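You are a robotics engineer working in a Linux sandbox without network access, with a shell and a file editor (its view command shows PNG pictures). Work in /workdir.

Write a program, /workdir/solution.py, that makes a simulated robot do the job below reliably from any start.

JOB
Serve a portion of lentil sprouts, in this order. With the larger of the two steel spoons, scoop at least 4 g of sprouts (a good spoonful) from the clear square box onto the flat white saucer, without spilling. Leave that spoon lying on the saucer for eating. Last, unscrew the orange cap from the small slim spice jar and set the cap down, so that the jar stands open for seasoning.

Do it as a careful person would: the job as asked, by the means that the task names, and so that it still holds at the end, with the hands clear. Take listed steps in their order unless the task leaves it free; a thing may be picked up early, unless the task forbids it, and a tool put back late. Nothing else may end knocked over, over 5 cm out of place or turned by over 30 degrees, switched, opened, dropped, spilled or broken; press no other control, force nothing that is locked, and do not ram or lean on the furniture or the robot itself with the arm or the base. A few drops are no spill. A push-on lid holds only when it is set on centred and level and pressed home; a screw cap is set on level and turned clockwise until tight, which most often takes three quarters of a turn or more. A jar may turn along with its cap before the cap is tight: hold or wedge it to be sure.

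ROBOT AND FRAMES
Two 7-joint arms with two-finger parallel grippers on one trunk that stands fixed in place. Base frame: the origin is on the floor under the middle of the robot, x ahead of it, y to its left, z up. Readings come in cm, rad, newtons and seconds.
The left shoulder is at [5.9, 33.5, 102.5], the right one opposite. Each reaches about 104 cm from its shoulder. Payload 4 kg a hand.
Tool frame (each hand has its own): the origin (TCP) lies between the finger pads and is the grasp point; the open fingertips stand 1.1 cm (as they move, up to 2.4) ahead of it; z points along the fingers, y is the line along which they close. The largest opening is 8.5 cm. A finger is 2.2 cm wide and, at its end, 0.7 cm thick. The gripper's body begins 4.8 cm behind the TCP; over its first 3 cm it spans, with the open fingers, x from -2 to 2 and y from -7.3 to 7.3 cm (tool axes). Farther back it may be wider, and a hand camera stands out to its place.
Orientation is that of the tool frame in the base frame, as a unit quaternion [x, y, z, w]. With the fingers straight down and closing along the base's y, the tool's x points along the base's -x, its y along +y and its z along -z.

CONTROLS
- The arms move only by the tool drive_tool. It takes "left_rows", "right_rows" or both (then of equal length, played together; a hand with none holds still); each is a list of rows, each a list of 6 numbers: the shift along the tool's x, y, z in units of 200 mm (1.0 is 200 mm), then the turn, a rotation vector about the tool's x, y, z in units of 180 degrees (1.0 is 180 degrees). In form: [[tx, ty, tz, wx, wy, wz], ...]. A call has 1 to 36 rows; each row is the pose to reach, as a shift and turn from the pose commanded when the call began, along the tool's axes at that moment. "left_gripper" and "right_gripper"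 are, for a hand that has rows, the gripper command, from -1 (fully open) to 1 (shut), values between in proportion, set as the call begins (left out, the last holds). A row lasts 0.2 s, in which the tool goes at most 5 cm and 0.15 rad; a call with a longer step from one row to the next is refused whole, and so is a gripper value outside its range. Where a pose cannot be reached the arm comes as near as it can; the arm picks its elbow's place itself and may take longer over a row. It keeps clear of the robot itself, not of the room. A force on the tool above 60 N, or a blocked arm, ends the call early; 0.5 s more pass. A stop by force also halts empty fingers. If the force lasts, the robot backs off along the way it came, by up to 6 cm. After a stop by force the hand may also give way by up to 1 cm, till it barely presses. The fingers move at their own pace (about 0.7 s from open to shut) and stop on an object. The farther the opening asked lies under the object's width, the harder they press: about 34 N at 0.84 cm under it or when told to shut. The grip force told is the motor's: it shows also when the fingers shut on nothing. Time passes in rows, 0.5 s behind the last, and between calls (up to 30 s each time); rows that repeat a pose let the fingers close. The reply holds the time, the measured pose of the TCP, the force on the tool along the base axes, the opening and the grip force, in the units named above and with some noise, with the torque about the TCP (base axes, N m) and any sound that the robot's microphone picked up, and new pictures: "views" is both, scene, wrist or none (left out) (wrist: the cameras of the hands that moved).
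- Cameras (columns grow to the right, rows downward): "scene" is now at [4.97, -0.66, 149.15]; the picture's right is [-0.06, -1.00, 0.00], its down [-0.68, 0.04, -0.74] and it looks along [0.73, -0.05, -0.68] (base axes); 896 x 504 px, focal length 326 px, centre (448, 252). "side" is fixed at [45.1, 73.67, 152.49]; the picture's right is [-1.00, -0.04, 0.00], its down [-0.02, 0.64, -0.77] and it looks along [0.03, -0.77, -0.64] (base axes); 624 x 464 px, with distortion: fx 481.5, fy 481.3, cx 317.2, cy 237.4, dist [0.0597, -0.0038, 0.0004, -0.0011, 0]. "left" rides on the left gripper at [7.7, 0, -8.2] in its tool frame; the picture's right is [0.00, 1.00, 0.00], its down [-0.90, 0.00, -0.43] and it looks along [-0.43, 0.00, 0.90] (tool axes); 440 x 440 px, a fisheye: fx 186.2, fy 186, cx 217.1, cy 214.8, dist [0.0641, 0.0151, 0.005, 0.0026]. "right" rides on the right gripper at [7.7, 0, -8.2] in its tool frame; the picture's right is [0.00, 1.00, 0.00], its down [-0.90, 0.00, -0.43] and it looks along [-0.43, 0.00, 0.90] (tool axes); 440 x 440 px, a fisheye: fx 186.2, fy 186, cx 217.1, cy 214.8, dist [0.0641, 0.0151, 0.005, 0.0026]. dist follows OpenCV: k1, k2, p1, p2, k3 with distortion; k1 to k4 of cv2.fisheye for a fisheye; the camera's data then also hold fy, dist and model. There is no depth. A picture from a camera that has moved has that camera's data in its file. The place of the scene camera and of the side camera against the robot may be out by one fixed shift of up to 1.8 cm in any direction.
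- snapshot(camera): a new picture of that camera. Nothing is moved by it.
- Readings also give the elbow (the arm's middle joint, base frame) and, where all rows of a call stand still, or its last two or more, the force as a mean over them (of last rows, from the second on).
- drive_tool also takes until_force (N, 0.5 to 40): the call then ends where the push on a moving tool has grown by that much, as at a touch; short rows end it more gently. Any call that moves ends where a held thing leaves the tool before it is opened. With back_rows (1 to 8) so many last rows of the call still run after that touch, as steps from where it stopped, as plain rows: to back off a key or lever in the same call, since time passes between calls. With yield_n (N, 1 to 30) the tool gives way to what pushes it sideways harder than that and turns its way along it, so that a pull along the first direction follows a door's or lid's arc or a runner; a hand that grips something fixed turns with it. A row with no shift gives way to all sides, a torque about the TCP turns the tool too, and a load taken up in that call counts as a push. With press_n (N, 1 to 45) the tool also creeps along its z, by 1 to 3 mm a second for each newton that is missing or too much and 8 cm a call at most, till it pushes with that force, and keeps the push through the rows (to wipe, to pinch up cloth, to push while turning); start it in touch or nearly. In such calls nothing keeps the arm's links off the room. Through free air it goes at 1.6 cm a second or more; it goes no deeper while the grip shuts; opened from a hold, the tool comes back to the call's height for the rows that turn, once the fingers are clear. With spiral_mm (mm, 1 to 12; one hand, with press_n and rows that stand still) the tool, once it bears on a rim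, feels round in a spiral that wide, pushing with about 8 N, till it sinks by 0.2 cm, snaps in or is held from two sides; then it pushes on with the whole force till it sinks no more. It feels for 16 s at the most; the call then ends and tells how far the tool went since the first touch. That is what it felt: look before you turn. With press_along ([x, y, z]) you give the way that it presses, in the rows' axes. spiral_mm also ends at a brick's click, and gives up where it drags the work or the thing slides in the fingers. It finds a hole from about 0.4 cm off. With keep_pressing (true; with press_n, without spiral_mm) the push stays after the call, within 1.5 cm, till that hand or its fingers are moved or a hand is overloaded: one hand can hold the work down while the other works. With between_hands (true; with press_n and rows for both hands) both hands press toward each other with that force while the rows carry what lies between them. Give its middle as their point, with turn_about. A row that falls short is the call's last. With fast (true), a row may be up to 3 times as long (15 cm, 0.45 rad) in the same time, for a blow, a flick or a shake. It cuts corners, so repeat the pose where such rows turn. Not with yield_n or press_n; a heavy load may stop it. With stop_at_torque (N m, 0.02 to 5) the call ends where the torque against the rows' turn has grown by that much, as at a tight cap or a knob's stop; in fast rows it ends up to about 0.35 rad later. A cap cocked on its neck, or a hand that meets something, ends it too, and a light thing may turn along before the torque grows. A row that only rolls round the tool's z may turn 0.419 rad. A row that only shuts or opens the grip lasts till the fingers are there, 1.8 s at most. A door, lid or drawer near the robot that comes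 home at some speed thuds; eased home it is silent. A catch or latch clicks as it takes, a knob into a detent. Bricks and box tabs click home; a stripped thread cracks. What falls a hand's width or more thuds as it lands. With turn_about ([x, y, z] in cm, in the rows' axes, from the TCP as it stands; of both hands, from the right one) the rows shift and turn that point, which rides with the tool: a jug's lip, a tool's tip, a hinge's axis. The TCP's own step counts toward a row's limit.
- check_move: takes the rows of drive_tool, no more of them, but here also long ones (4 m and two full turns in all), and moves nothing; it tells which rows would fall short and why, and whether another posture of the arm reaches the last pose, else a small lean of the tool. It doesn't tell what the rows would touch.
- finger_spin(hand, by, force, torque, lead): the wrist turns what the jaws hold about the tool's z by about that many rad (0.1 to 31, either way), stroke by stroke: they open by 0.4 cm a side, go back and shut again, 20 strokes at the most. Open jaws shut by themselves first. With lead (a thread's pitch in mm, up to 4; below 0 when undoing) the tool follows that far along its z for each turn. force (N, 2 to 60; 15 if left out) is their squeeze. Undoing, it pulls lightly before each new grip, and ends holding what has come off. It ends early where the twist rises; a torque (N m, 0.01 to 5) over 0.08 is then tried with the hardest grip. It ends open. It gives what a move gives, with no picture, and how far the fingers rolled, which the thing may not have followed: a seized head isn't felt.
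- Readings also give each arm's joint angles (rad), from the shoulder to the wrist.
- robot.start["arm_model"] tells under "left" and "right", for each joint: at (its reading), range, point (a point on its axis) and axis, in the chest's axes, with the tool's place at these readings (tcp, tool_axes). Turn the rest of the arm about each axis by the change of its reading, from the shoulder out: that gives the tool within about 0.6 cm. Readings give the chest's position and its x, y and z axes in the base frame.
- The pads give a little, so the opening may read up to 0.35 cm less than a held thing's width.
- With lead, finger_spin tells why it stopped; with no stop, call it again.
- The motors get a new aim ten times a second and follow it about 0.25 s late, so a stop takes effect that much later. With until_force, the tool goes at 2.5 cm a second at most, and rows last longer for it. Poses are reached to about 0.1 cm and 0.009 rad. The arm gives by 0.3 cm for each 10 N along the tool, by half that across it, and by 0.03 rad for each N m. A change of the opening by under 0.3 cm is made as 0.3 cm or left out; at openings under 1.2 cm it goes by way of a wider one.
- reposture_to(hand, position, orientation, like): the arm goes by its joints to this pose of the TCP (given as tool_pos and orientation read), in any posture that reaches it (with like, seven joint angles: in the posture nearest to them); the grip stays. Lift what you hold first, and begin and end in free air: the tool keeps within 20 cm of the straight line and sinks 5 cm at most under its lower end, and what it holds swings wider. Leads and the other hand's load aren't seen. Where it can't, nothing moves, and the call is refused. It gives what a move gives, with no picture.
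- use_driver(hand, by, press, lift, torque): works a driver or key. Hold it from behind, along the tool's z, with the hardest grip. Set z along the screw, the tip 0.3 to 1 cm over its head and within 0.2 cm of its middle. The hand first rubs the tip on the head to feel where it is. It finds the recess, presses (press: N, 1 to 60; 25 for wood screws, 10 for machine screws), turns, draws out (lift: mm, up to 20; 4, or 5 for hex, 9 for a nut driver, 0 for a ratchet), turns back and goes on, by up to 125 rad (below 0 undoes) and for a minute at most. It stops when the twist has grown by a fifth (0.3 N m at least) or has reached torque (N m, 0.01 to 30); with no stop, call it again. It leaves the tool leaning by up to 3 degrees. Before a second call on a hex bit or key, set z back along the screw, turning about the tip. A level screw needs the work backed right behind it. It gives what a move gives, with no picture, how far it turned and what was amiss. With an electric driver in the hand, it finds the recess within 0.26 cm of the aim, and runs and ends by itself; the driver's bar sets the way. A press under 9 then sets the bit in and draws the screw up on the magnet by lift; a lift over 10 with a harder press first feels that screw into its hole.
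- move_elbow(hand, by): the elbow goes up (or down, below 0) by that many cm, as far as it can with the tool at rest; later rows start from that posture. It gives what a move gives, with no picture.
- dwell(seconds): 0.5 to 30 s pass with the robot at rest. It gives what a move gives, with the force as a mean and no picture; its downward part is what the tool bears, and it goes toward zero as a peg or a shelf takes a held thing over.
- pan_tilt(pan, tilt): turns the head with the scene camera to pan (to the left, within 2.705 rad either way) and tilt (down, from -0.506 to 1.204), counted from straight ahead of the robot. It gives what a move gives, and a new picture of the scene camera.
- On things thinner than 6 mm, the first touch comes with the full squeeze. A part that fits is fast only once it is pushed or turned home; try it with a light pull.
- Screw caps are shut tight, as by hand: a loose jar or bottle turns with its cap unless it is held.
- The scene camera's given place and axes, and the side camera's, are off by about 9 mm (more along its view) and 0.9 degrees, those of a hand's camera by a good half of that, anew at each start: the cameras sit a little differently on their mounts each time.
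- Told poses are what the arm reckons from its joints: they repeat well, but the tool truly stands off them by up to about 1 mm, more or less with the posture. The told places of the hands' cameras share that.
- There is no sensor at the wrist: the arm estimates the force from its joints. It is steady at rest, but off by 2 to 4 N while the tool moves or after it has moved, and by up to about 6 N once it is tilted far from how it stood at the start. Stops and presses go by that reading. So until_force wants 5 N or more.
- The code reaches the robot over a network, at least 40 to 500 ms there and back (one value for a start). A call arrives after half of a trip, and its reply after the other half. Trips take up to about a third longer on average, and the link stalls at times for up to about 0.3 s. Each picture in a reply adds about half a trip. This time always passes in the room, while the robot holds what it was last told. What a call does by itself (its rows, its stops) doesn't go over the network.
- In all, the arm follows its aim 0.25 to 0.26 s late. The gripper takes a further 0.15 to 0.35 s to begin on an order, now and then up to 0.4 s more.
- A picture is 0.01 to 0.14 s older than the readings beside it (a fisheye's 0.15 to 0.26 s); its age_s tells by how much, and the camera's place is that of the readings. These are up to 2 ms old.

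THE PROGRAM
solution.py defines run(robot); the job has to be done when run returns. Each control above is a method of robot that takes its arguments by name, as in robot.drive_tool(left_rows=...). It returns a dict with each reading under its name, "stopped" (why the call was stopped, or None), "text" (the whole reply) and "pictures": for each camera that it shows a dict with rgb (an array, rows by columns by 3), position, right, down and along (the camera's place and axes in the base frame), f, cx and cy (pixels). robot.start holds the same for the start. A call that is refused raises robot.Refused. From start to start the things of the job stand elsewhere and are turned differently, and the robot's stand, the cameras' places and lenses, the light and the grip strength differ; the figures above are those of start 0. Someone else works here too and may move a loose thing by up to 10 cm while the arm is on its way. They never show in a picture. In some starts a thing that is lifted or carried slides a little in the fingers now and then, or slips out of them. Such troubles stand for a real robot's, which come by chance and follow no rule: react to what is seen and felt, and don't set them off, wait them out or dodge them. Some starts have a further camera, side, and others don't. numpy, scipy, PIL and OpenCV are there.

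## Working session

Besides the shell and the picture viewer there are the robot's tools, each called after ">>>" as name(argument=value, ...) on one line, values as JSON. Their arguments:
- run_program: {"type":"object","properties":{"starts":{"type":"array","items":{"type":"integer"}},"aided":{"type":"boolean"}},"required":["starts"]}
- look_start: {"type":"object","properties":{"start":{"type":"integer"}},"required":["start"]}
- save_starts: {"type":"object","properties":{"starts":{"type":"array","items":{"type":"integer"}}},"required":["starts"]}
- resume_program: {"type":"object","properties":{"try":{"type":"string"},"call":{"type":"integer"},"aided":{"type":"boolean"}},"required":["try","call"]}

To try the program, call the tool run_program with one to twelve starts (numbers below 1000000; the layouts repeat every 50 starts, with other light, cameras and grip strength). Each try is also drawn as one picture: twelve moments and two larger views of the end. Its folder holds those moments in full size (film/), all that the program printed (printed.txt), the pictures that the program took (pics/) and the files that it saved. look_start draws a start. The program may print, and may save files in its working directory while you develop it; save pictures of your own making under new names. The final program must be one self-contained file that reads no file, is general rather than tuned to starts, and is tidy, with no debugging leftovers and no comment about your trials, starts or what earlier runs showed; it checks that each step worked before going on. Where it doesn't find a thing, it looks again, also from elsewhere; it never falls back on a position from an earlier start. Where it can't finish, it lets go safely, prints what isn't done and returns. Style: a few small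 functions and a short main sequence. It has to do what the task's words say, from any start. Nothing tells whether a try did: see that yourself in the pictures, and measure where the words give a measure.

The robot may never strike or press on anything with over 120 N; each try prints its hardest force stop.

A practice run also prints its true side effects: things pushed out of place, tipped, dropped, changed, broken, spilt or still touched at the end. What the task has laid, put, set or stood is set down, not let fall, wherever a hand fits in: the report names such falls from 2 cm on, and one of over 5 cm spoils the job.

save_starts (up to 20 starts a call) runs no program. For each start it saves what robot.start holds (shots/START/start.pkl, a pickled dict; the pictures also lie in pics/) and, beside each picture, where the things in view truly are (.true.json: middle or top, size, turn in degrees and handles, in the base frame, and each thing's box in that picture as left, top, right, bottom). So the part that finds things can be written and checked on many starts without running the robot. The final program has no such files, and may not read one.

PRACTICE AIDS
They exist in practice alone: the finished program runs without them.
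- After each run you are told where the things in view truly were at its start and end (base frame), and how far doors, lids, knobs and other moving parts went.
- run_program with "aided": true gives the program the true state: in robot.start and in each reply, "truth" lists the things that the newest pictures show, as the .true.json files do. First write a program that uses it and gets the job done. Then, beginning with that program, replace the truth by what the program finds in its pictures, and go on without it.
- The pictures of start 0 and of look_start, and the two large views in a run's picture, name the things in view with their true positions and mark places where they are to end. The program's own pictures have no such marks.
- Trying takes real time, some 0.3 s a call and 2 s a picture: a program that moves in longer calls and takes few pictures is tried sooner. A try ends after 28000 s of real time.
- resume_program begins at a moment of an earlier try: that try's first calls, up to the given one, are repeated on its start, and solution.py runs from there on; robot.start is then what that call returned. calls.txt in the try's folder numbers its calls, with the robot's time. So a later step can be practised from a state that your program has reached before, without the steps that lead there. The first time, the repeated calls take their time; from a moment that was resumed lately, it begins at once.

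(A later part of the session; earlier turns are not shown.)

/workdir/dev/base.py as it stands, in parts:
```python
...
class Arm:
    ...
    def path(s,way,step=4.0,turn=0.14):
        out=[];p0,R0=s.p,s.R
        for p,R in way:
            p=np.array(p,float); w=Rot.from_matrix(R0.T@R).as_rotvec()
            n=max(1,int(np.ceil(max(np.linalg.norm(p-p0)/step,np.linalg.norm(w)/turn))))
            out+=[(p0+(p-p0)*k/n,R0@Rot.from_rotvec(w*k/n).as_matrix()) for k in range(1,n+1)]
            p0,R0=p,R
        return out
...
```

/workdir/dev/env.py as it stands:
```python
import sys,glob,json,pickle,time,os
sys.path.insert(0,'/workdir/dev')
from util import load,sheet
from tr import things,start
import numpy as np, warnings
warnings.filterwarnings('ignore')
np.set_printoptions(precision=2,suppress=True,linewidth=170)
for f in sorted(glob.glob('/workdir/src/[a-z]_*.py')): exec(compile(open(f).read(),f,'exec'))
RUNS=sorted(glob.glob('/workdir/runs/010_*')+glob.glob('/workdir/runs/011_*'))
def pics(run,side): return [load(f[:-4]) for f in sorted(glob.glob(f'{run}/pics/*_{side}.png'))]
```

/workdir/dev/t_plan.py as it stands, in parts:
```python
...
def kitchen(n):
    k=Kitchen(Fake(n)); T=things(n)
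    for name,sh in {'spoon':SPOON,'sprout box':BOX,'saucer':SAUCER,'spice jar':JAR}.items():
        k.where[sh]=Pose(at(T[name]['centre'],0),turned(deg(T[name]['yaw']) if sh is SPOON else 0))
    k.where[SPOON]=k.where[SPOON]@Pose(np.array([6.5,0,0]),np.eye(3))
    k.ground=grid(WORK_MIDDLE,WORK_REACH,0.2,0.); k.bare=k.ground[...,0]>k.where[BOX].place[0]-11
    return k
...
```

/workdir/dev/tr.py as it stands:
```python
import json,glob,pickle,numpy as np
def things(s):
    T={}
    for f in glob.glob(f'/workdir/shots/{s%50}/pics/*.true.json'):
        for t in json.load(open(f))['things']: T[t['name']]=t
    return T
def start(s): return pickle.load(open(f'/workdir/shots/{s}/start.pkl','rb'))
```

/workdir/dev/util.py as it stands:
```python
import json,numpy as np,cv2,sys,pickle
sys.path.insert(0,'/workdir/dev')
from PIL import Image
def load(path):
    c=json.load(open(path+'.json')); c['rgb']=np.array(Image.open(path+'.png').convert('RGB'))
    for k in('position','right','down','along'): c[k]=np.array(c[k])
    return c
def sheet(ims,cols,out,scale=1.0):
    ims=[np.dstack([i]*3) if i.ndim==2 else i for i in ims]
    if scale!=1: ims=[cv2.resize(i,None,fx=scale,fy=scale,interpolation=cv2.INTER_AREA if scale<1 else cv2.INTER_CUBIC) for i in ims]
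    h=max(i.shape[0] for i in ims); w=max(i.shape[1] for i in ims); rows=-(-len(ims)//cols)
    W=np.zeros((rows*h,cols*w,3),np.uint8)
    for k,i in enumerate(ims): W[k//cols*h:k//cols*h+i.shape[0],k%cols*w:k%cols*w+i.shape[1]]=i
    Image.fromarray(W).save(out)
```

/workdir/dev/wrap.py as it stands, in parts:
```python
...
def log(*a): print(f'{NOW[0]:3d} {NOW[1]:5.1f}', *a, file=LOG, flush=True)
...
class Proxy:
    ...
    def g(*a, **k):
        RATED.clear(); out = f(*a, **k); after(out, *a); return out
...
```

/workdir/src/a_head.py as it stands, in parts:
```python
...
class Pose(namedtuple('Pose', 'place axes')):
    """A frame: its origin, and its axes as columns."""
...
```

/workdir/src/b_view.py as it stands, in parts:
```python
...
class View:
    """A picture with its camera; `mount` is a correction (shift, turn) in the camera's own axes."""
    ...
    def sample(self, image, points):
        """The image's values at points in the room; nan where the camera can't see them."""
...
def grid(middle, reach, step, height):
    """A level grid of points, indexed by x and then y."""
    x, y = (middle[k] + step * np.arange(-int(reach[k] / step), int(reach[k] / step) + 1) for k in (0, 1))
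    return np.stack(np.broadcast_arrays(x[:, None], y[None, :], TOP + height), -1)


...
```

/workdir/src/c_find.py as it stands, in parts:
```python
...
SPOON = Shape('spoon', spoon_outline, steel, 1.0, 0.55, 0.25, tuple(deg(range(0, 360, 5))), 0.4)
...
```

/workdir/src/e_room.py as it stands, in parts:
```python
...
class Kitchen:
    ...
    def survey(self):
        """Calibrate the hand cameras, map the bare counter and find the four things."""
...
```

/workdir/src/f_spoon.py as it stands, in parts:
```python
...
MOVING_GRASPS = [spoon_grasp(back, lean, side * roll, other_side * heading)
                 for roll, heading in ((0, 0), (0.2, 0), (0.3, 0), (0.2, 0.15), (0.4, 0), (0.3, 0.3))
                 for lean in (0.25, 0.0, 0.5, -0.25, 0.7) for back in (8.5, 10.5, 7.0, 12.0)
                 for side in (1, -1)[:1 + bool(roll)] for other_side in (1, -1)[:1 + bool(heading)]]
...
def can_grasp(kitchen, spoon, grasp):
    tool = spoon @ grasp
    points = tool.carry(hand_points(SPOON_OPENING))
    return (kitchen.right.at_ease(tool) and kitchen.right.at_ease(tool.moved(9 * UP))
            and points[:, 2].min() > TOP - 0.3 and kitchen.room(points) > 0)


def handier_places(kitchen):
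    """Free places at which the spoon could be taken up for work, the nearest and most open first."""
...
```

>>> run_program(starts=[10,13,23,28,1,2,4,5,6,7,8,33], aided=true)

```text
start 10: the program ran to its end; ended at 297 s after 173 calls; force stops 1, the hardest at 99 N; side effects: spice jar tipped; spilled 12 ml or g; spice jar was pushed out of place; something was spilt; picture: runs/017_start10/film.png
truly, at the start (base frame, cm): spoon middle [76.8, -22.8, 90.9], turned -102.0 degrees; sprout box middle [50.5, -6.7, 93.3], turned 86.0 degrees; saucer middle [47.5, 19.5, 90.9], turned 136.0 degrees; spice jar middle [78.8, 23.0, 95.0], turned 51.0 degrees; kitchen scale tare button middle [68.9, -48.7, 91.9], slid to -0.0 (shut 0.0, open 0.2)
truly, at the end (base frame, cm): spoon middle [42.2, 18.6, 91.8], turned 24.0 degrees; sprout box middle [50.0, -11.1, 93.3], turned 92.0 degrees; saucer middle [47.3, 19.4, 90.9], turned 139.0 degrees; spice jar middle [45.8, 2.2, 92.2], turned 124.0 degrees; bottle cap middle [88.4, 19.3, 108.6], turned -70.0 degrees; oil bottle middle [88.4, 19.3, 99.6], turned -70.0 degrees; tumbler middle [75.0, 33.6, 94.6], turned -90.0 degrees; lid middle [56.0, 7.5, 91.1], turned -13.0 degrees; lemon middle [101.3, 29.7, 95.8], turned -10.0 degrees; fruit dish middle [102.5, 26.3, 93.8], turned -90.0 degrees; lemon middle [105.5, 24.3, 95.8], turned 50.0 degrees; teaspoon middle [73.0, 43.6, 90.7], turned 10.0 degrees; mill head middle [84.0, 49.6, 102.1], turned to 0.0 degrees (shut 0.0, open 360.0); pepper mill middle [84.0, 49.6, 95.1], turned -90.0 degrees; box lid middle [100.0, -18.0, 90.5], turned -90.0 degrees
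truly, parts that move: kitchen scale tare button slides from 0 (shut) to 2 (open) mm: -0 at the start, -0 to -0 on the way, -0 at the end; mill head turns from 0 (shut) to 360 (open) degrees: 0 at the start, 0 to 0 on the way, 0 at the end; top counter drawer slides from 0 (shut) to 475 (open) mm: 0 at the start, 0 to 0 on the way, 0 at the end; dial turns from 0 (shut) to 355 (open) degrees: 0 at the start, 0 to 0 on the way, 0 at the end; second counter drawer slides from 0 (shut) to 475 (open) mm: 0 at the start, 0 to 0 on the way, 0 at the end
Trouble: the left hand was stopped: stopped in row 11 (right hand): the held thing left the tool; the commanded pose is now the measured one
While letting go: the left hand was stopped: out of reach
While letting go: the right hand has lost what it held
Trouble: the right hand was stopped: stopped in row 5 (right hand): the force on the tool passed its limit at 99 N (the readings are from after the stop) (hand on the other arm); the commanded pose is now the measured one
While letting go: the left hand was stopped: stopped in row 5 (left hand): the arm was blocked (hand on the other arm); the commanded pose is now the measured one
While letting go: the right hand was stopped: out of reach
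Trouble: the right hand was stopped: stopped in row 5 (left hand): the arm was blocked (hand on the other arm); the commanded pose is now the measured one
While letting go: the left hand was stopped: out of reach
Trouble: the right hand was stopped: out of reach
While letting go: the right hand was stopped: out of reach
Not done: the sprouts are served, but the jar does not stand open with its cap set down.

start 13: the program ran to its end; ended at 108 s after 58 calls; force stops 0; side effects: none; picture: runs/017_start13/film.png
truly, at the start (base frame, cm): spoon middle [50.2, -8.1, 90.9], turned -171.0 degrees; sprout box middle [43.5, 7.3, 93.3], turned 174.0 degrees; saucer middle [47.7, 30.7, 90.9], turned 6.0 degrees; spice jar middle [62.9, 18.0, 95.0], turned -16.0 degrees; lid middle [62.9, 18.0, 99.4], turned -16.0 degrees
truly, at the end (base frame, cm): spoon middle [50.2, -8.1, 90.9], turned -171.0 degrees; sprout box middle [43.5, 7.3, 93.3], turned 174.0 degrees; saucer middle [47.7, 30.7, 90.9], turned 6.0 degrees; spice jar middle [62.9, 18.0, 95.0], turned -16.0 degrees; tumbler middle [59.6, 45.0, 94.6], turned -90.0 degrees; kitchen scale tare button middle [58.9, -43.7, 91.9], slid to -0.0 (shut 0.0, open 0.2); teaspoon middle [57.6, 55.0, 90.7], turned 10.0 degrees; mill head middle [68.6, 61.0, 102.1], turned to 0.0 degrees (shut 0.0, open 360.0); cereal bowl middle [66.0, -58.0, 93.4], turned -90.0 degrees; top counter drawer middle [52.7, 53.0, 77.8], slid to 0.0 (shut 0.0, open 47.5); pepper mill middle [68.6, 61.0, 95.1], turned -90.0 degrees; sponge middle [60.0, -74.5, 91.6]
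truly, parts that move: mill head turns from 0 (shut) to 360 (open) degrees: 0 at the start, 0 to 0 on the way, 0 at the end; top counter drawer slides from 0 (shut) to 475 (open) mm: 0 at the start, 0 to 0 on the way, 0 at the end; kitchen scale tare button slides from 0 (shut) to 2 (open) mm: -0 at the start, -0 to -0 on the way, -0 at the end; dial turns from 0 (shut) to 355 (open) degrees: 0 at the start, 0 to 0 on the way, 0 at the end; kettle switch turns from 0 (shut) to 14 (open) degrees: 0 at the start, 0 to 0 on the way, 0 at the end
Trouble: the hand finds no way to take the spoon
Trouble: the hand finds no way to take the spoon
Trouble: the hand finds no way to take the spoon
Trouble: the hand finds no way to take the spoon
Not done: the sprouts are not served with the spoon on the saucer, and the jar is shut.

start 23: the program ran to its end; ended at 228 s after 130 calls; force stops 0; side effects: none; picture: runs/017_start23/film.png
truly, at the start (base frame, cm): spoon middle [65.4, -18.0, 90.9], turned 138.0 degrees; sprout box middle [50.0, 3.0, 93.3], turned -90.0 degrees; saucer middle [53.6, 21.6, 90.9], turned 90.0 degrees; spice jar middle [61.0, 34.0, 95.0], turned 127.0 degrees; lid middle [61.0, 34.0, 99.4], turned 127.0 degrees; kitchen scale tare button middle [68.9, -43.7, 91.9], slid to -0.0 (shut 0.0, open 0.2); cereal bowl middle [76.0, -58.0, 93.4], turned -90.0 degrees; sponge middle [70.0, -74.5, 91.6]; kitchen scale middle [77.5, -38.2, 90.9], turned -90.0 degrees; tumbler middle [69.0, 45.0, 94.6], turned -90.0 degrees
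truly, at the end (base frame, cm): spoon middle [50.1, 22.0, 92.1], turned 19.0 degrees; sprout box middle [50.0, 3.0, 93.3], turned -90.0 degrees; saucer middle [53.6, 21.6, 90.9], turned 90.0 degrees; spice jar middle [61.1, 33.8, 95.0], turned 127.0 degrees; lid middle [46.0, 34.0, 90.9], turned 135.0 degrees; tumbler middle [69.0, 45.0, 94.6], turned -90.0 degrees; teaspoon middle [67.0, 55.0, 90.7], turned 10.0 degrees; bottle cap middle [88.4, 24.3, 108.6], turned -70.0 degrees; mill head middle [78.0, 61.0, 102.1], turned to 0.0 degrees (shut 0.0, open 360.0); oil bottle middle [88.4, 24.3, 99.6], turned -70.0 degrees; top counter drawer middle [62.7, 53.0, 77.8], slid to 0.0 (shut 0.0, open 47.5); pepper mill middle [78.0, 61.0, 95.1], turned -90.0 degrees
truly, parts that move: kitchen scale tare button slides from 0 (shut) to 2 (open) mm: -0 at the start, -0 to -0 on the way, -0 at the end; mill head turns from 0 (shut) to 360 (open) degrees: 0 at the start, 0 to 0 on the way, 0 at the end; top counter drawer slides from 0 (shut) to 475 (open) mm: 0 at the start, 0 to 0 on the way, 0 at the end; dial turns from 0 (shut) to 355 (open) degrees: 0 at the start, 0 to 0 on the way, 0 at the end; second counter drawer slides from 0 (shut) to 475 (open) mm: 0 at the start, 0 to 0 on the way, 0 at the end

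start 28: the program ran to its end; ended at 303 s after 171 calls; force stops 0; side effects: none; picture: runs/017_start28/film.png
truly, at the start (base frame, cm): spoon middle [65.0, -16.0, 90.9], turned 18.0 degrees; sprout box middle [48.0, 3.0, 93.3], turned -90.0 degrees; saucer middle [53.5, 25.9, 90.9], turned -129.0 degrees; spice jar middle [61.0, 11.0, 95.0], turned 4.0 degrees; lid middle [61.0, 11.0, 99.4], turned 4.0 degrees; tumbler middle [67.0, 45.0, 94.6], turned -90.0 degrees; kitchen scale tare button middle [68.9, -43.7, 91.9], slid to -0.0 (shut 0.0, open 0.2)
truly, at the end (base frame, cm): spoon middle [49.1, 25.4, 91.9], turned 24.0 degrees; sprout box middle [47.8, 3.1, 93.3], turned -89.0 degrees; saucer middle [53.5, 25.9, 90.9], turned -129.0 degrees; spice jar middle [61.0, 11.0, 95.0], turned 5.0 degrees; lid middle [45.7, 39.9, 90.9], turned -91.0 degrees; bottle cap middle [88.4, 24.3, 108.6], turned -70.0 degrees; oil bottle middle [88.4, 24.3, 99.6], turned -70.0 degrees; tumbler middle [67.0, 45.0, 94.6], turned -90.0 degrees; box lid middle [100.0, -13.0, 90.5], turned -90.0 degrees; teaspoon middle [65.0, 55.0, 90.7], turned 10.0 degrees
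truly, parts that move: kitchen scale tare button slides from 0 (shut) to 2 (open) mm: -0 at the start, -0 to -0 on the way, -0 at the end; mill head turns from 0 (shut) to 360 (open) degrees: 0 at the start, 0 to 0 on the way, 0 at the end; top counter drawer slides from 0 (shut) to 475 (open) mm: 0 at the start, 0 to 0 on the way, 0 at the end; dial turns from 0 (shut) to 355 (open) degrees: 0 at the start, 0 to 0 on the way, 0 at the end; second counter drawer slides from 0 (shut) to 475 (open) mm: 0 at the start, 0 to 0 on the way, 0 at the end
Trouble: the right hand has lost what it held
Trouble: the right hand has lost what it held

start 1: the program ran to its end; ended at 198 s after 115 calls; force stops 0; side effects: none; picture: runs/017_start1/film.png
truly, at the start (base frame, cm): spoon middle [43.3, -37.5, 90.9], turned 51.0 degrees; sprout box middle [44.3, -5.7, 93.3], turned -139.0 degrees; saucer middle [46.0, 17.6, 90.9], turned -90.0 degrees; spice jar middle [69.1, -4.6, 95.0], turned -101.0 degrees; lid middle [69.1, -4.6, 99.4], turned -101.0 degrees; bottle cap middle [78.4, 24.3, 108.6], turned -70.0 degrees; tumbler middle [65.0, 40.6, 94.6], turned -90.0 degrees; oil bottle middle [78.4, 24.3, 99.6], turned -70.0 degrees
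truly, at the end (base frame, cm): spoon middle [41.8, 17.5, 91.9], turned 21.0 degrees; sprout box middle [44.3, -5.7, 93.3], turned -139.0 degrees; saucer middle [46.0, 17.6, 90.9], turned -90.0 degrees; spice jar middle [69.1, -4.6, 95.0], turned -101.0 degrees; lid middle [39.8, 31.9, 90.9], turned -150.0 degrees; box lid middle [90.0, -13.0, 90.5], turned -90.0 degrees; kitchen scale middle [67.5, -38.2, 90.9], turned -90.0 degrees; kitchen scale tare button middle [58.9, -43.7, 91.9], slid to -0.0 (shut 0.0, open 0.2); bottle cap middle [78.4, 24.3, 108.6], turned -70.0 degrees; jar lid middle [95.0, -33.5, 97.4], turned -90.0 degrees; oil bottle middle [78.4, 24.3, 99.6], turned -70.0 degrees; lentil jar middle [95.0, -33.5, 93.9], turned -90.0 degrees; tumbler middle [65.0, 40.6, 94.6], turned -90.0 degrees; teaspoon middle [63.0, 50.6, 90.7], turned 10.0 degrees; top counter drawer middle [52.7, 53.0, 77.8], slid to 0.0 (shut 0.0, open 47.5); cupboard lamp switch rocker middle [108.4, -13.0, 114.3], turned to -7.0 degrees (shut -7.0, open 7.0)
truly, parts that move: top counter drawer slides from 0 (shut) to 475 (open) mm: 0 at the start, 0 to 0 on the way, 0 at the end; kitchen scale tare button slides from 0 (shut) to 2 (open) mm: -0 at the start, -0 to -0 on the way, -0 at the end; mill head turns from 0 (shut) to 360 (open) degrees: 0 at the start, 0 to 0 on the way, 0 at the end; kettle switch turns from 0 (shut) to 14 (open) degrees: 0 at the start, 0 to 0 on the way, 0 at the end; dial turns from 0 (shut) to 355 (open) degrees: 0 at the start, 0 to 0 on the way, 0 at the end; right bowl cupboard door turns from 0 (shut) to 108 (open) degrees: 0 at the start, 0 to 0 on the way, 0 at the end; cupboard lamp switch rocker turns from -7 (shut) to 7 (open) degrees: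 -7 at the start, -7 to -7 on the way, -7 at the end; second counter drawer slides from 0 (shut) to 475 (open) mm: 0 at the start, 0 to 0 on the way, 0 at the end

start 2: the program ran to its end; ended at 228 s after 115 calls; force stops 0; side effects: none; picture: runs/017_start2/film.png
truly, at the start (base frame, cm): spoon middle [42.6, -33.3, 90.9], turned -77.0 degrees; sprout box middle [49.1, -6.4, 93.3], turned -32.0 degrees; saucer middle [48.0, 17.0, 90.9], turned -90.0 degrees; spice jar middle [73.9, 19.1, 95.0], turned -93.0 degrees; lid middle [73.9, 19.1, 99.4], turned -93.0 degrees; tumbler middle [67.0, 40.0, 94.6], turned -90.0 degrees; bottle cap middle [83.4, 19.3, 108.6], turned -70.0 degrees; oil bottle middle [83.4, 19.3, 99.6], turned -70.0 degrees
truly, at the end (base frame, cm): spoon middle [43.4, 16.8, 91.8], turned 20.0 degrees; sprout box middle [49.1, -6.4, 93.3], turned -32.0 degrees; saucer middle [48.0, 17.0, 90.9], turned -90.0 degrees; spice jar middle [73.8, 19.1, 95.0], turned -92.0 degrees; bottle cap middle [83.4, 19.3, 108.6], turned -70.0 degrees; oil bottle middle [83.4, 19.3, 99.6], turned -70.0 degrees; lid middle [43.8, 30.1, 90.9], turned -153.0 degrees; tumbler middle [67.0, 40.0, 94.6], turned -90.0 degrees; lemon middle [96.3, 29.7, 95.8], turned -10.0 degrees; fruit dish middle [97.5, 26.3, 93.8], turned -90.0 degrees; lemon middle [100.5, 24.3, 95.8], turned 50.0 degrees; box lid middle [95.0, -18.0, 90.5], turned -90.0 degrees; teaspoon middle [65.0, 50.0, 90.7], turned 10.0 degrees
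truly, parts that move: kitchen scale tare button slides from 0 (shut) to 2 (open) mm: -0 at the start, -0 to -0 on the way, -0 at the end; mill head turns from 0 (shut) to 360 (open) degrees: 0 at the start, 0 to 0 on the way, 0 at the end; top counter drawer slides from 0 (shut) to 475 (open) mm: 0 at the start, 0 to 0 on the way, 0 at the end; second counter drawer slides from 0 (shut) to 475 (open) mm: 0 at the start, 0 to 0 on the way, 0 at the end

start 4: the program ran to its end; ended at 385 s after 199 calls; force stops 0; side effects: none; picture: runs/017_start4/film.png
truly, at the start (base frame, cm): spoon middle [47.0, -28.8, 90.9], turned 153.0 degrees; sprout box middle [51.0, -7.1, 93.3], turned -90.0 degrees; saucer middle [46.9, 15.7, 90.9], turned 61.0 degrees; spice jar middle [66.5, -8.5, 95.0], turned 179.0 degrees; lid middle [66.5, -8.5, 99.4], turned 179.0 degrees; tumbler middle [70.0, 34.9, 94.6], turned -90.0 degrees; oil bottle middle [83.4, 24.3, 99.6], turned -70.0 degrees
truly, at the end (base frame, cm): spoon middle [47.0, -28.8, 90.9], turned 153.0 degrees; sprout box middle [51.0, -7.1, 93.3], turned -90.0 degrees; saucer middle [46.9, 15.7, 90.9], turned 61.0 degrees; spice jar middle [66.5, -8.5, 95.0], turned 179.0 degrees; kitchen scale tare button middle [63.9, -43.7, 91.9], slid to -0.0 (shut 0.0, open 0.2)
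truly, parts that move: kitchen scale tare button slides from 0 (shut) to 2 (open) mm: -0 at the start, -0 to -0 on the way, -0 at the end; mill head turns from 0 (shut) to 360 (open) degrees: 0 at the start, 0 to 0 on the way, 0 at the end; top counter drawer slides from 0 (shut) to 475 (open) mm: 0 at the start, 0 to 0 on the way, 0 at the end; dial turns from 0 (shut) to 355 (open) degrees: 0 at the start, 0 to 0 on the way, 0 at the end
Trouble: the hand does not get to the spoon
Trouble: the hand does not get to the spoon
Trouble: the hand does not get to the spoon
Trouble: the hand does not get to the spoon
Not done: the sprouts are not served with the spoon on the saucer, and the jar is shut.

start 5: the program ran to its end; ended at 243 s after 133 calls; force stops 0; side effects: none; picture: runs/017_start5/film.png
truly, at the start (base frame, cm): spoon middle [53.2, -22.0, 90.9], turned -95.0 degrees; sprout box middle [47.1, -2.0, 93.3], turned -90.0 degrees; saucer middle [54.1, 18.1, 90.9], turned 111.0 degrees; spice jar middle [72.0, -6.5, 95.0], turned -147.0 degrees; lid middle [72.0, -6.5, 99.4], turned -147.0 degrees; kitchen scale tare button middle [63.9, -48.7, 91.9], slid to -0.0 (shut 0.0, open 0.2)
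truly, at the end (base frame, cm): spoon middle [50.4, 18.8, 92.1], turned 15.0 degrees; sprout box middle [47.1, -2.0, 93.3], turned -90.0 degrees; saucer middle [54.1, 18.1, 90.9], turned 111.0 degrees; spice jar middle [72.0, -6.6, 95.0], turned -147.0 degrees; lid middle [43.9, 29.8, 90.9], turned 167.0 degrees; box lid middle [95.0, -18.0, 90.5], turned -90.0 degrees; kitchen scale middle [72.5, -43.2, 90.9], turned -90.0 degrees; bottle cap middle [83.4, 19.3, 108.6], turned -70.0 degrees; oil bottle middle [83.4, 19.3, 99.6], turned -70.0 degrees; kitchen scale tare button middle [63.9, -48.7, 91.9], slid to -0.0 (shut 0.0, open 0.2); jar lid middle [100.0, -38.5, 97.4], turned -90.0 degrees; tumbler middle [66.1, 40.0, 94.6], turned -90.0 degrees; teaspoon middle [64.1, 50.0, 90.7], turned 10.0 degrees; lentil jar middle [100.0, -38.5, 93.9], turned -90.0 degrees
truly, parts that move: kitchen scale tare button slides from 0 (shut) to 2 (open) mm: -0 at the start, -0 to -0 on the way, -0 at the end; mill head turns from 0 (shut) to 360 (open) degrees: 0 at the start, 0 to 0 on the way, 0 at the end; top counter drawer slides from 0 (shut) to 475 (open) mm: 0 at the start, 0 to 0 on the way, 0 at the end; second counter drawer slides from 0 (shut) to 475 (open) mm: 0 at the start, 0 to 0 on the way, 0 at the end

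start 6: the program ran to its end; ended at 217 s after 130 calls; force stops 0; side effects: none; picture: runs/017_start6/film.png
truly, at the start (base frame, cm): spoon middle [55.8, -20.7, 90.9], turned 171.0 degrees; sprout box middle [50.3, 3.6, 93.3], turned -164.0 degrees; saucer middle [45.1, 29.7, 90.9], turned -92.0 degrees; spice jar middle [58.6, 37.3, 95.0], turned 79.0 degrees; lid middle [58.6, 37.3, 99.4], turned 79.0 degrees; tumbler middle [65.0, 48.1, 94.6], turned -90.0 degrees; bottle cap middle [78.4, 24.3, 108.6], turned -70.0 degrees
truly, at the end (base frame, cm): spoon middle [41.2, 28.8, 92.0], turned 30.0 degrees; sprout box middle [50.3, 3.6, 93.3], turned -164.0 degrees; saucer middle [45.1, 29.7, 90.9], turned -92.0 degrees; spice jar middle [58.7, 37.3, 95.0], turned 80.0 degrees; bottle cap middle [78.4, 24.3, 108.6], turned -70.0 degrees; oil bottle middle [78.4, 24.3, 99.6], turned -70.0 degrees; tumbler middle [65.0, 48.1, 94.6], turned -90.0 degrees; lid middle [38.0, 15.7, 90.9], turned -7.0 degrees; teaspoon middle [63.0, 58.1, 90.7], turned 10.0 degrees; lemon middle [91.3, 34.7, 95.8], turned -10.0 degrees; fruit dish middle [92.5, 31.3, 93.8], turned -90.0 degrees; mill head middle [74.0, 64.1, 102.1], turned to 0.0 degrees (shut 0.0, open 360.0); lemon middle [95.5, 29.3, 95.8], turned 50.0 degrees; pepper mill middle [74.0, 64.1, 95.1], turned -90.0 degrees; top counter drawer middle [52.7, 53.0, 77.8], slid to 0.0 (shut 0.0, open 47.5)
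truly, parts that move: top counter drawer slides from 0 (shut) to 475 (open) mm: 0 at the start, 0 to 0 on the way, 0 at the end; kitchen scale tare button slides from 0 (shut) to 2 (open) mm: -0 at the start, -0 to -0 on the way, -0 at the end; mill head turns from 0 (shut) to 360 (open) degrees: 0 at the start, 0 to 0 on the way, 0 at the end; kettle switch turns from 0 (shut) to 14 (open) degrees: 0 at the start, 0 to 0 on the way, 0 at the end; dial turns from 0 (shut) to 355 (open) degrees: 0 at the start, 0 to 0 on the way, 0 at the end; second counter drawer slides from 0 (shut) to 475 (open) mm: 0 at the start, 0 to 0 on the way, 0 at the end; left bowl cupboard door turns from 0 (shut) to 108 (open) degrees: 0 at the start, 0 to 0 on the way, 0 at the end

start 7: the program ran to its end; ended at 196 s after 115 calls; force stops 0; side effects: none; picture: runs/017_start7/film.png
truly, at the start (base frame, cm): spoon middle [46.0, -14.1, 90.9], turned 172.0 degrees; sprout box middle [48.3, 4.7, 93.3], turned -75.0 degrees; saucer middle [43.2, 30.3, 90.9], turned -123.0 degrees; spice jar middle [65.8, 31.5, 95.0], turned -47.0 degrees; lid middle [65.8, 31.5, 99.4], turned -47.0 degrees; tumbler middle [70.0, 43.6, 94.6], turned -90.0 degrees; teaspoon middle [68.0, 53.6, 90.7], turned 10.0 degrees; top counter drawer middle [57.7, 48.0, 77.8], slid to 0.0 (shut 0.0, open 47.5)
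truly, at the end (base frame, cm): spoon middle [39.3, 29.2, 91.9], turned 34.0 degrees; sprout box middle [48.3, 4.7, 93.3], turned -75.0 degrees; saucer middle [43.3, 30.4, 90.9], turned -124.0 degrees; spice jar middle [65.9, 31.3, 95.0], turned -48.0 degrees; bottle cap middle [83.4, 19.3, 108.6], turned -70.0 degrees; oil bottle middle [83.4, 19.3, 99.6], turned -70.0 degrees; lid middle [51.9, 20.0, 90.9], turned -117.0 degrees; tumbler middle [70.0, 43.6, 94.6], turned -90.0 degrees; lemon middle [96.3, 29.7, 95.8], turned -10.0 degrees; fruit dish middle [97.5, 26.3, 93.8], turned -90.0 degrees; teaspoon middle [68.0, 53.6, 90.7], turned 10.0 degrees; lemon middle [100.5, 24.3, 95.8], turned 50.0 degrees; mill head middle [79.0, 59.6, 102.1], turned to 0.0 degrees (shut 0.0, open 360.0); top counter drawer middle [57.7, 48.0, 77.8], slid to 0.0 (shut 0.0, open 47.5); pepper mill middle [79.0, 59.6, 95.1], turned -90.0 degrees
truly, parts that move: top counter drawer slides from 0 (shut) to 475 (open) mm: 0 at the start, 0 to 0 on the way, 0 at the end; kitchen scale tare button slides from 0 (shut) to 2 (open) mm: -0 at the start, -0 to -0 on the way, -0 at the end; mill head turns from 0 (shut) to 360 (open) degrees: 0 at the start, 0 to 0 on the way, 0 at the end; left bowl cupboard door turns from 0 (shut) to 108 (open) degrees: 0 at the start, 0 to 0 on the way, 0 at the end; second counter drawer slides from 0 (shut) to 475 (open) mm: 0 at the start, 0 to 0 on the way, 0 at the end

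start 8: the program ran to its end; ended at 215 s after 115 calls; force stops 0; side effects: none; picture: runs/017_start8/film.png
truly, at the start (base frame, cm): spoon middle [47.7, -11.8, 90.9], turned 177.0 degrees; sprout box middle [43.4, 3.0, 93.3], turned -90.0 degrees; saucer middle [52.7, 28.3, 90.9], turned 71.0 degrees; spice jar middle [71.5, 13.1, 95.0], turned -130.0 degrees; lid middle [71.5, 13.1, 99.4], turned -130.0 degrees; kitchen scale tare button middle [63.9, -43.7, 91.9], slid to -0.0 (shut 0.0, open 0.2); kitchen scale middle [72.5, -38.2, 90.9], turned -90.0 degrees
truly, at the end (base frame, cm): spoon middle [49.3, 28.4, 92.2], turned 23.0 degrees; sprout box middle [43.4, 3.0, 93.3], turned -90.0 degrees; saucer middle [52.7, 28.3, 90.9], turned 71.0 degrees; spice jar middle [71.6, 13.1, 95.0], turned -130.0 degrees; bottle cap middle [83.4, 24.3, 108.6], turned -70.0 degrees; oil bottle middle [83.4, 24.3, 99.6], turned -70.0 degrees; lid middle [44.1, 17.7, 90.9], turned 170.0 degrees; box lid middle [95.0, -13.0, 90.5], turned -90.0 degrees; tumbler middle [62.4, 45.0, 94.6], turned -90.0 degrees; teaspoon middle [60.4, 55.0, 90.7], turned 10.0 degrees; fruit dish middle [97.5, 31.3, 93.8], turned -90.0 degrees; lemon middle [100.5, 29.3, 95.8], turned 50.0 degrees; lemon middle [96.3, 34.7, 95.8], turned -10.0 degrees; mill head middle [71.4, 61.0, 102.1], turned to 0.0 degrees (shut 0.0, open 360.0)
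truly, parts that move: kitchen scale tare button slides from 0 (shut) to 2 (open) mm: -0 at the start, -0 to -0 on the way, -0 at the end; mill head turns from 0 (shut) to 360 (open) degrees: 0 at the start, 0 to 0 on the way, 0 at the end; top counter drawer slides from 0 (shut) to 475 (open) mm: 0 at the start, 0 to 0 on the way, 0 at the end; dial turns from 0 (shut) to 355 (open) degrees: 0 at the start, 0 to 0 on the way, 0 at the end; second counter drawer slides from 0 (shut) to 475 (open) mm: 0 at the start, 0 to 0 on the way, 0 at the end

start 33: the program ran to its end; ended at 353 s after 212 calls; force stops 0; side effects: none; picture: runs/017_start33/film.png
truly, at the start (base frame, cm): spoon middle [39.4, -34.8, 90.9], turned -174.0 degrees; sprout box middle [46.0, -3.5, 93.3], turned -90.0 degrees; saucer middle [46.0, 15.5, 90.9], turned -90.0 degrees; spice jar middle [66.5, 3.2, 95.0], turned 20.0 degrees; lid middle [66.5, 3.2, 99.4], turned 20.0 degrees; kitchen scale tare button middle [58.9, -38.7, 91.9], slid to -0.0 (shut 0.0, open 0.2)
truly, at the end (base frame, cm): spoon middle [39.4, -34.8, 90.9], turned -174.0 degrees; sprout box middle [46.0, -3.5, 93.3], turned -90.0 degrees; saucer middle [46.0, 15.5, 90.9], turned -90.0 degrees; spice jar middle [66.5, 3.2, 95.0], turned 20.0 degrees; kitchen scale tare button middle [58.9, -38.7, 91.9], slid to -0.0 (shut 0.0, open 0.2); cereal bowl middle [66.0, -53.0, 93.4], turned -90.0 degrees; sponge middle [60.0, -69.5, 91.6]; teaspoon middle [63.0, 48.5, 90.7], turned 10.0 degrees; tumbler middle [65.0, 38.5, 94.6], turned -90.0 degrees; top counter drawer middle [52.7, 58.0, 77.8], slid to 0.0 (shut 0.0, open 47.5)
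truly, parts that move: kitchen scale tare button slides from 0 (shut) to 2 (open) mm: -0 at the start, -0 to -0 on the way, -0 at the end; top counter drawer slides from 0 (shut) to 475 (open) mm: 0 at the start, 0 to 0 on the way, 0 at the end; mill head turns from 0 (shut) to 360 (open) degrees: 0 at the start, 0 to 0 on the way, 0 at the end; kettle switch turns from 0 (shut) to 14 (open) degrees: 0 at the start, 0 to 0 on the way, 0 at the end; dial turns from 0 (shut) to 355 (open) degrees: 0 at the start, 0 to 0 on the way, 0 at the end; kettle lid turns from 0 (shut) to 82 (open) degrees: -0 at the start, -0 to -0 on the way, -0 at the end
Trouble: the hand does not get to the spoon
Trouble: the hand does not get to the spoon
Trouble: the hand does not get to the spoon
Trouble: the hand does not get to the spoon
Not done: the sprouts are not served with the spoon on the saucer, and the jar is shut.
```

```bash
cd /workdir; for n in 4 33; do grep -e 'PLAN spoon' -e 'LOOK spoon' runs/017_start$n/log.txt | head -5 | sed 's/true.*err/err/' | cut -c1-130; done; grep -e check -e 'SURVEY spoon' -e 'SURVEY sprout' runs/017_start13/log.txt | head -4| cut -c1-150; echo; grep -B3 -A1 'lost what' runs/017_start28/log.txt | grep -v -e TEXT -e VIEW -e '^--'| cut -c1-150; echo; awk '/PLAN jar/{f=1} f' runs/017_start10/log.txt | grep -v -e TEXT -e VIEW | head -32 | sed 's/ q \[.*\] el/ el/' | cut -c1-130
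```

```text
 28  58.6 PLAN spoon [-9.97  0.    2.63] [ 0.48 -0.   -0.88] None
 30  78.1 LOOK spoon off inf err [ 0.06 -0.05  0.  ] 1deg r0.00 n7 
 31  78.1 LOOK spoon off inf err [ 0.06 -0.05  0.  ] 1deg r0.00 n7 
 33  83.5 LOOK spoon off inf err [ 0.06 -0.05  0.  ] 1deg r0.27 n7 
 34  83.5 PLAN spoon [-9.97  0.    2.63] [ 0.48 -0.   -0.88] None
 28  46.8 PLAN spoon [-9.05  0.43  2.95] [ 0.25 -0.19 -0.95] (array([ 46., -40.,  90.]), -59)
 30  64.5 LOOK spoon off inf err [0.26 0.1  0.  ] -1deg r0.04 n7 
 31  64.5 LOOK spoon off inf err [0.26 0.1  0.  ] -1deg r0.08 n7 
 33  68.5 LOOK spoon off inf err [0.26 0.1  0.  ] -1deg r0.14 n7 
 34  68.5 PLAN spoon [-9.05  0.43  2.95] [ 0.25 -0.19 -0.95] (array([ 46., -40.,  90.]), -59)
 28  46.7 SURVEY sprout box true [43.5, 7.3, 93.3] y174.0 t0 err [-0.06  0.18  0.  ]
 28  46.7 SURVEY spoon true [50.2, -8.1, 90.9] y-171.0 t0 err [ 0.27 -0.28  0.  ] 0deg

 40  79.3   go r 3 [ 67.82 -20.35  92.68] w 0.99 F [ 1.  1. -0.] Tz -0.12 q [0.04 0.47 0.11] el 138  
 41  80.8   go r 6 [ 67.77 -20.4  100.92] w 0.0 F [0. 1. 0.] Tz -0.16 q [0.03 0.69 0.11] el 140 stopped in row 5 (right hand): the held thing left the
 41  80.8 TROUBLE the right hand has lost what it held
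 42  82.1   go l 3 [ 29.99  49.97 114.  ] w 8.51 F [ 1. -1. -0.] Tz 0.04 q [0.03 1.58 1.48] el 144  
 55 101.9   go r 3 [ 66.81 -20.77  92.7 ] w 0.99 F [1. 1. 3.] Tz -0.13 q [0.04 0.43 0.  ] el 138  
 56 103.5   go r 6 [ 66.74 -20.77 101.2 ] w 0.0 F [-1.  1. -1.] Tz -0.16 q [0.03 0.67 0.01] el 140 stopped in row 5 (right hand): the held thing left 
 56 103.5 TROUBLE the right hand has lost what it held
 57 104.9   go l 3 [ 29.99  49.98 114.  ] w 8.51 F [ 1. -0. -1.] Tz -0.02 q [0.03 1.58 1.48] el 144  

100 192.1 PLAN jar 72 room 3.9
101 195.8   go r 15 [ 74.96  11.   102.97] w 6.04 F [-0. -2.  2.] Tz 0.12 el 111  
102 195.8 LOOK spice jar off 4.6 true [78.8, 23.0, 99.4] y51.0 t0 err [-0.06  0.03  0.  ] r0.79 n7 
102 195.8 PLAN jar 74 room 4.9
103 197.2   go r 3 [ 76.53  15.33 102.93] w 6.04 F [-1. -1.  0.] Tz 0.06 el 110  
104 197.2 LOOK spice jar off 0.1 true [78.8, 23.0, 99.4] y51.0 t0 err [-0.02  0.08  0.  ] r0.76 n1 
105 199.0   go r 5 [77.44 18.78 96.89] w 6.04 F [-1. -0.  1.] Tz 0.19 el 105  
106 199.0 LOOK spice jar off 0.3 true [78.8, 23.0, 99.4] y51.0 t0 err [ 0.03 -0.18  0.  ] r0.83 n1 
107 200.5   go r 4 [78.54 22.05 94.24] w 6.04 F [-0. -2.  0.] Tz 0.22 el 103  
108 200.5 LOOK spice jar off 0.2 true [78.8, 23.0, 99.4] y51.0 t0 err [-0.1  -0.26  0.  ] r0.91 n1 
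109 202.9   go r 3 [78.55 22.03 94.27] w 4.25 F [ 0. -2.  0.] Tz 0.21 el 103  
110 204.7   go r 6 [ 78.54  22.08 103.24] w 4.25 F [ 1. -2. -1.] Tz 0.37 el 109  
111 207.8   go r 12 [ 51.87   5.33 103.22] w 4.25 F [ 1. -0. -1.] Tz 0.25 el 123  
112 211.0   go l 12 [ 46.12  19.97 116.11] w 6.04 F [-0. -0.  2.] Tz -0.18 el 143  
113 211.0 INHAND spice jar true [52.1, 6.2, 108.4] y52.0 t0 err [ 0.17  0.08 -0.24] r0.87 shift [ 0.27  0.28 -0.24]
114 212.8   go l 5 [ 52.35   6.33 114.87] w 6.04 F [-1. -0.  1.] Tz -0.1 el 138  
115 212.8 INHAND spice jar true [52.1, 6.2, 108.4] y52.0 t0 err [ 0.18  0.18 -0.29] r0.96 shift [ 0.28  0.38 -0.29]
116 214.5   go l 5 [ 52.39   6.44 109.7 ] w 6.04 F [ 0. -1.  1.] Tz -0.12 el 138  
117 216.3   go l 3 [ 52.38   6.48 109.72] w 3.86 F [-0. -0.  2.] Tz -0.12 el 138  
118 219.8   go l 15 [ 52.31   6.41 109.78] w 3.86 F [-5.  1.  3.] Tz -0.15 el 138  
119 221.9   go l 3 [ 52.27   6.4  109.79] w 5.38 F [-1. -0.  1.] Tz 0.02 el 138  
120 223.8   go l 5 [ 52.42   6.5  109.69] w 5.38 F [ 0. -2.  0.] Tz -0.08 el 137  
121 225.3   go l 3 [ 52.41   6.49 109.7 ] w 3.86 F [-0. -2.  1.] Tz 0.0 el 137  
122 227.3   go l 7 [ 52.29   6.49 109.83] w 3.86 F [-5.  1.  2.] Tz -0.22 el 138  
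123 229.4   go l 3 [ 52.32   6.5  109.85] w 5.34 F [0. 0. 1.] Tz -0.12 el 138  
124 231.2   go l 5 [ 52.41   6.45 109.88] w 5.34 F [-0. -1.  0.] Tz -0.15 el 137  
125 233.0   go l 3 [ 52.4    6.46 109.81] w 3.86 F [-2. -1.  2.] Tz -0.12 el 137  
126 235.1   go l 7 [ 52.26   6.46 109.91] w 3.86 F [-5.  0.  2.] Tz 0.0 el 138  
127 236.8   go l 3 [ 52.39   6.43 109.84] w 5.34 F [-1. -0.  1.] Tz 0.01 el 138  
128 238.7   go l 5 [ 52.43   6.42 109.82] w 5.34 F [-0. -0.  1.] Tz -0.13 el 137  
129 240.5   go l 3 [ 52.41   6.45 109.84] w 3.82 F [-2. -0.  1.] Tz -0.09 el 137  
130 242.5   go l 7 [ 52.27   6.47 110.  ] w 3.82 F [-3.  1.  0.] Tz 0.01 el 138  
```

```bash
cd /workdir && awk '/^131 /{f=1} f' runs/017_start10/log.txt | grep -v -e TEXT -e VIEW -e 'check' | head -24 | sed 's/ q \[.*\] el/ el/' | cut -c1-165; cat > /tmp/s.py <<'E'
import sys; sys.path.insert(0,'/workdir/dev')
from env import *
ims=[]
for n in (4,33):
    P=pics(f'/workdir/runs/017_start{n}','right'); ims+=[P[5]['rgb'],P[7]['rgb']]
sheet(ims,4,'/tmp/a.png',0.75)
E
python3 /tmp/s.py
```

```text
131 244.7   go l 8 [ 52.4    6.41 111.41] w 3.82 F [-0. -1.  0.] Tz -0.17 el 138  
132 246.1   go l 4 [ 52.38   6.5  115.38] w 3.82 F [-1. -2.  0.] Tz -0.06 el 137  
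132 246.1 PLAN cap [56.   8.  92.3]
133 247.8   go l 5 [ 56.14   8.12 112.49] w 3.82 F [-2. -1.  0.] Tz -0.13 el 136  
134 250.6 MOVED sprout box [50.5, -6.7, 93.3] [50.0, -11.1, 93.3] 92.0
134 250.6   go l 11 [56.69  8.93 95.52] w 3.82 F [-1. -1.  1.] Tz 0.01 el 135 stopped in row 11 (right hand): the held thing left the tool; the commanded pose is now
134 250.6 TROUBLE the left hand was stopped: stopped in row 11 (right hand): the held thing left the tool; the commanded pose is now the measured one
135 252.2   go l 5 [ 56.69   8.97 104.37] w 3.82 F [-1. -1.  0.] Tz -0.08 el 136  
136 253.1   go l 2 [ 55.99   7.97 104.43] w 3.82 F [0. 0. 1.] Tz -0.1 el 136  
137 255.1   go l 7 [55.36  7.25 96.54] w 3.82 F [-17.  -4.  40.] Tz -0.18 el 135  
137 255.1 TROUBLE the left hand was stopped: out of reach
138 256.3   go r 3 [ 51.51   4.91 105.88] w 0.0 F [-6. -3.  2.] Tz -0.22 el 124  
138 256.3 TROUBLE the right hand has lost what it held
138 256.3 PLAN jar 74 room 4.8
139 257.8   go r 8 [ 57.22   8.91 105.35] w 6.4 F [-1. -2.  6.] Tz 0.11 el 122 stopped in row 5 (right hand): the force on the tool passed its limit at 99 N (the rea
139 257.8 TROUBLE the right hand was stopped: stopped in row 5 (right hand): the force on the tool passed its limit at 99 N (the readings are from after the stop) (h
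140 259.9   go l 5 [60.13 11.81 95.78] w 3.98 F [-0.  2.  2.] Tz -0.01 el 132 stopped in row 5 (left hand): the arm was blocked (hand on the other arm); the commande
140 259.9 TROUBLE the left hand was stopped: stopped in row 5 (left hand): the arm was blocked (hand on the other arm); the commanded pose is now the measured one
141 261.5   go r 3 [ 56.59   9.4  106.14] w 8.15 F [-8. -1.  0.] Tz 0.13 el 121  
141 261.5 TROUBLE the right hand was stopped: out of reach
141 261.5 PLAN jar 74 room 4.8
142 263.2   go r 7 [ 63.71  11.79 103.08] w 6.4 F [-4. -4. -0.] Tz -0.13 el 116 stopped in row 5 (left hand): the arm was blocked (hand on the other arm); the comman
142 263.2 TROUBLE the right hand was stopped: stopped in row 5 (left hand): the arm was blocked (hand on the other arm); the commanded pose is now the measured one
143 264.8   go l 5 [ 66.42  14.08 102.06] w 3.86 F [ 0. -1. -0.] Tz -0.07 el 129  
```

View /tmp/a.png

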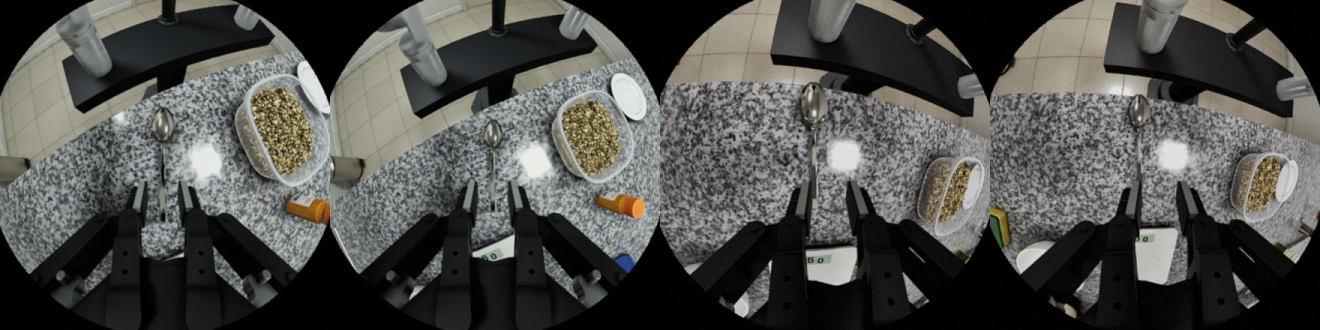

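```bash
cd /workdir/dev && cat > /tmp/s.py <<'E'
import sys; sys.path.insert(0,'/workdir/dev')
from t_plan import *
def stone(p):
    v=View(p); v.clear[:]=1
    grey=v.rgb.mean(2); smooth=cv2.GaussianBlur(v.rgb,(0,0),3)
    speck=cv2.medianBlur(np.abs(grey-cv2.GaussianBlur(grey,(0,0),3)).astype(np.uint8),9).astype(np.float32)
    G=grid((58,0),(28,50),1.,0.); s=v.sample(speck,G); c=v.sample(smooth,G)
    return np.nanmedian(c[s>0.5*np.nanpercentile(s,90)],axis=0), np.nanmedian(v.sample(smooth,grid((64,0),(22,45),1.,0.)),axis=(0,1))
for n in (4,33,1,23):
    P=pics(f'/workdir/runs/017_start{n}','right'); S=np.array([stone(p) for p in P[:26]])
    print(n,S[:,0,1].round().astype(int)); print('   old',np.nan_to_num(S[:,1,1]).round().astype(int)); print('   tint',(100*np.log((S[:,0,0]*S[:,0,1])**.5/S[:,0,2])).round().astype(int))
S=pickle.load(open('/workdir/runs/017_start13/survey.pkl','rb')); k=kitchen(13); k.bare=S['bare']
for sh in k.where: k.where[sh]=Pose(*S['where'][sh.name])
print(len(handier_places(k)),[ (g.place.round(1),g.axes[:,2].round(2)) for g in MOVING_GRASPS if can_grasp(k,k.where[SPOON],g)][:3])
from PIL import Image; Image.fromarray((k.bare[::-1,::-1]*255).astype(np.uint8)).save('/tmp/a.png')
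E
python3 /tmp/s.py
```

```text
4 [132 126 128 127 129 124 133 135 136 128 135 129 129 136 134 119 132 120 126 137 130 130 143 117 121 130]
   old [134 133 132 127 133 102 109 128 111 104 130 105 105 130 110  97 124  98 103 130 107 107 136  96  99 124]
   tint [-1 -1 -2 -1 -2  5  4  1  4  4  1  3  3  1  4  4  1  4  4  1  4  4  1  4  4  0]
33 [118 132 139 138 135 115 129 118 125 130 124 120 122 120 126 118 135 127 114 134 123 127 129 134 126 120]
   old [118 141 146 139 143  88 101 107  86  90 109  83  84 105  87  82 118  88  79 118  88  91 116  94  88 106]
   tint [2 2 3 3 2 6 6 4 6 6 3 6 6 3 6 6 4 6 6 3 6 6 4 6 6 4]
1 [110 108 107 113 115 109 101 113 109 104  99 114 117 112 110 107 113 105 111 122 125 111 115 123]
   old [111 110 111 114 121 111 100 100 111 104  98 113 120 114 108 105 110 106 110 122 125 111  94 121]
   tint [5 6 5 6 6 8 6 4 8 5 8 8 6 5 5 6 6 5 6 5 6 7 5 6]
23 [139 131 125 129 136 111 116 128 124 136 136 129 133 134 135 136 145 129 136 131 141 142 131 151 149 137]
   old [148 140 128 129 139 106  96  95 122 126 116 126 135 134 135 138 147 131 137 129 143 141 131 151 146 123]
   tint [-3 -3 -4 -3 -3 -4 -4 -4 -2 -3 -4 -2 -3 -2  0 -3 -3 -2 -3 -2 -3 -3 -3 -3 -3 -3]
277 [(array([-8.9,  0. ,  2.6]), array([ 0.25, -0.  , -0.97])), (array([-10.9,   0. ,   2.6]), array([ 0.25, -0.  , -0.97])), (array([-7.4,  0. ,  2.6]), array([ 0.25, -0.  , -0.97]))]
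```

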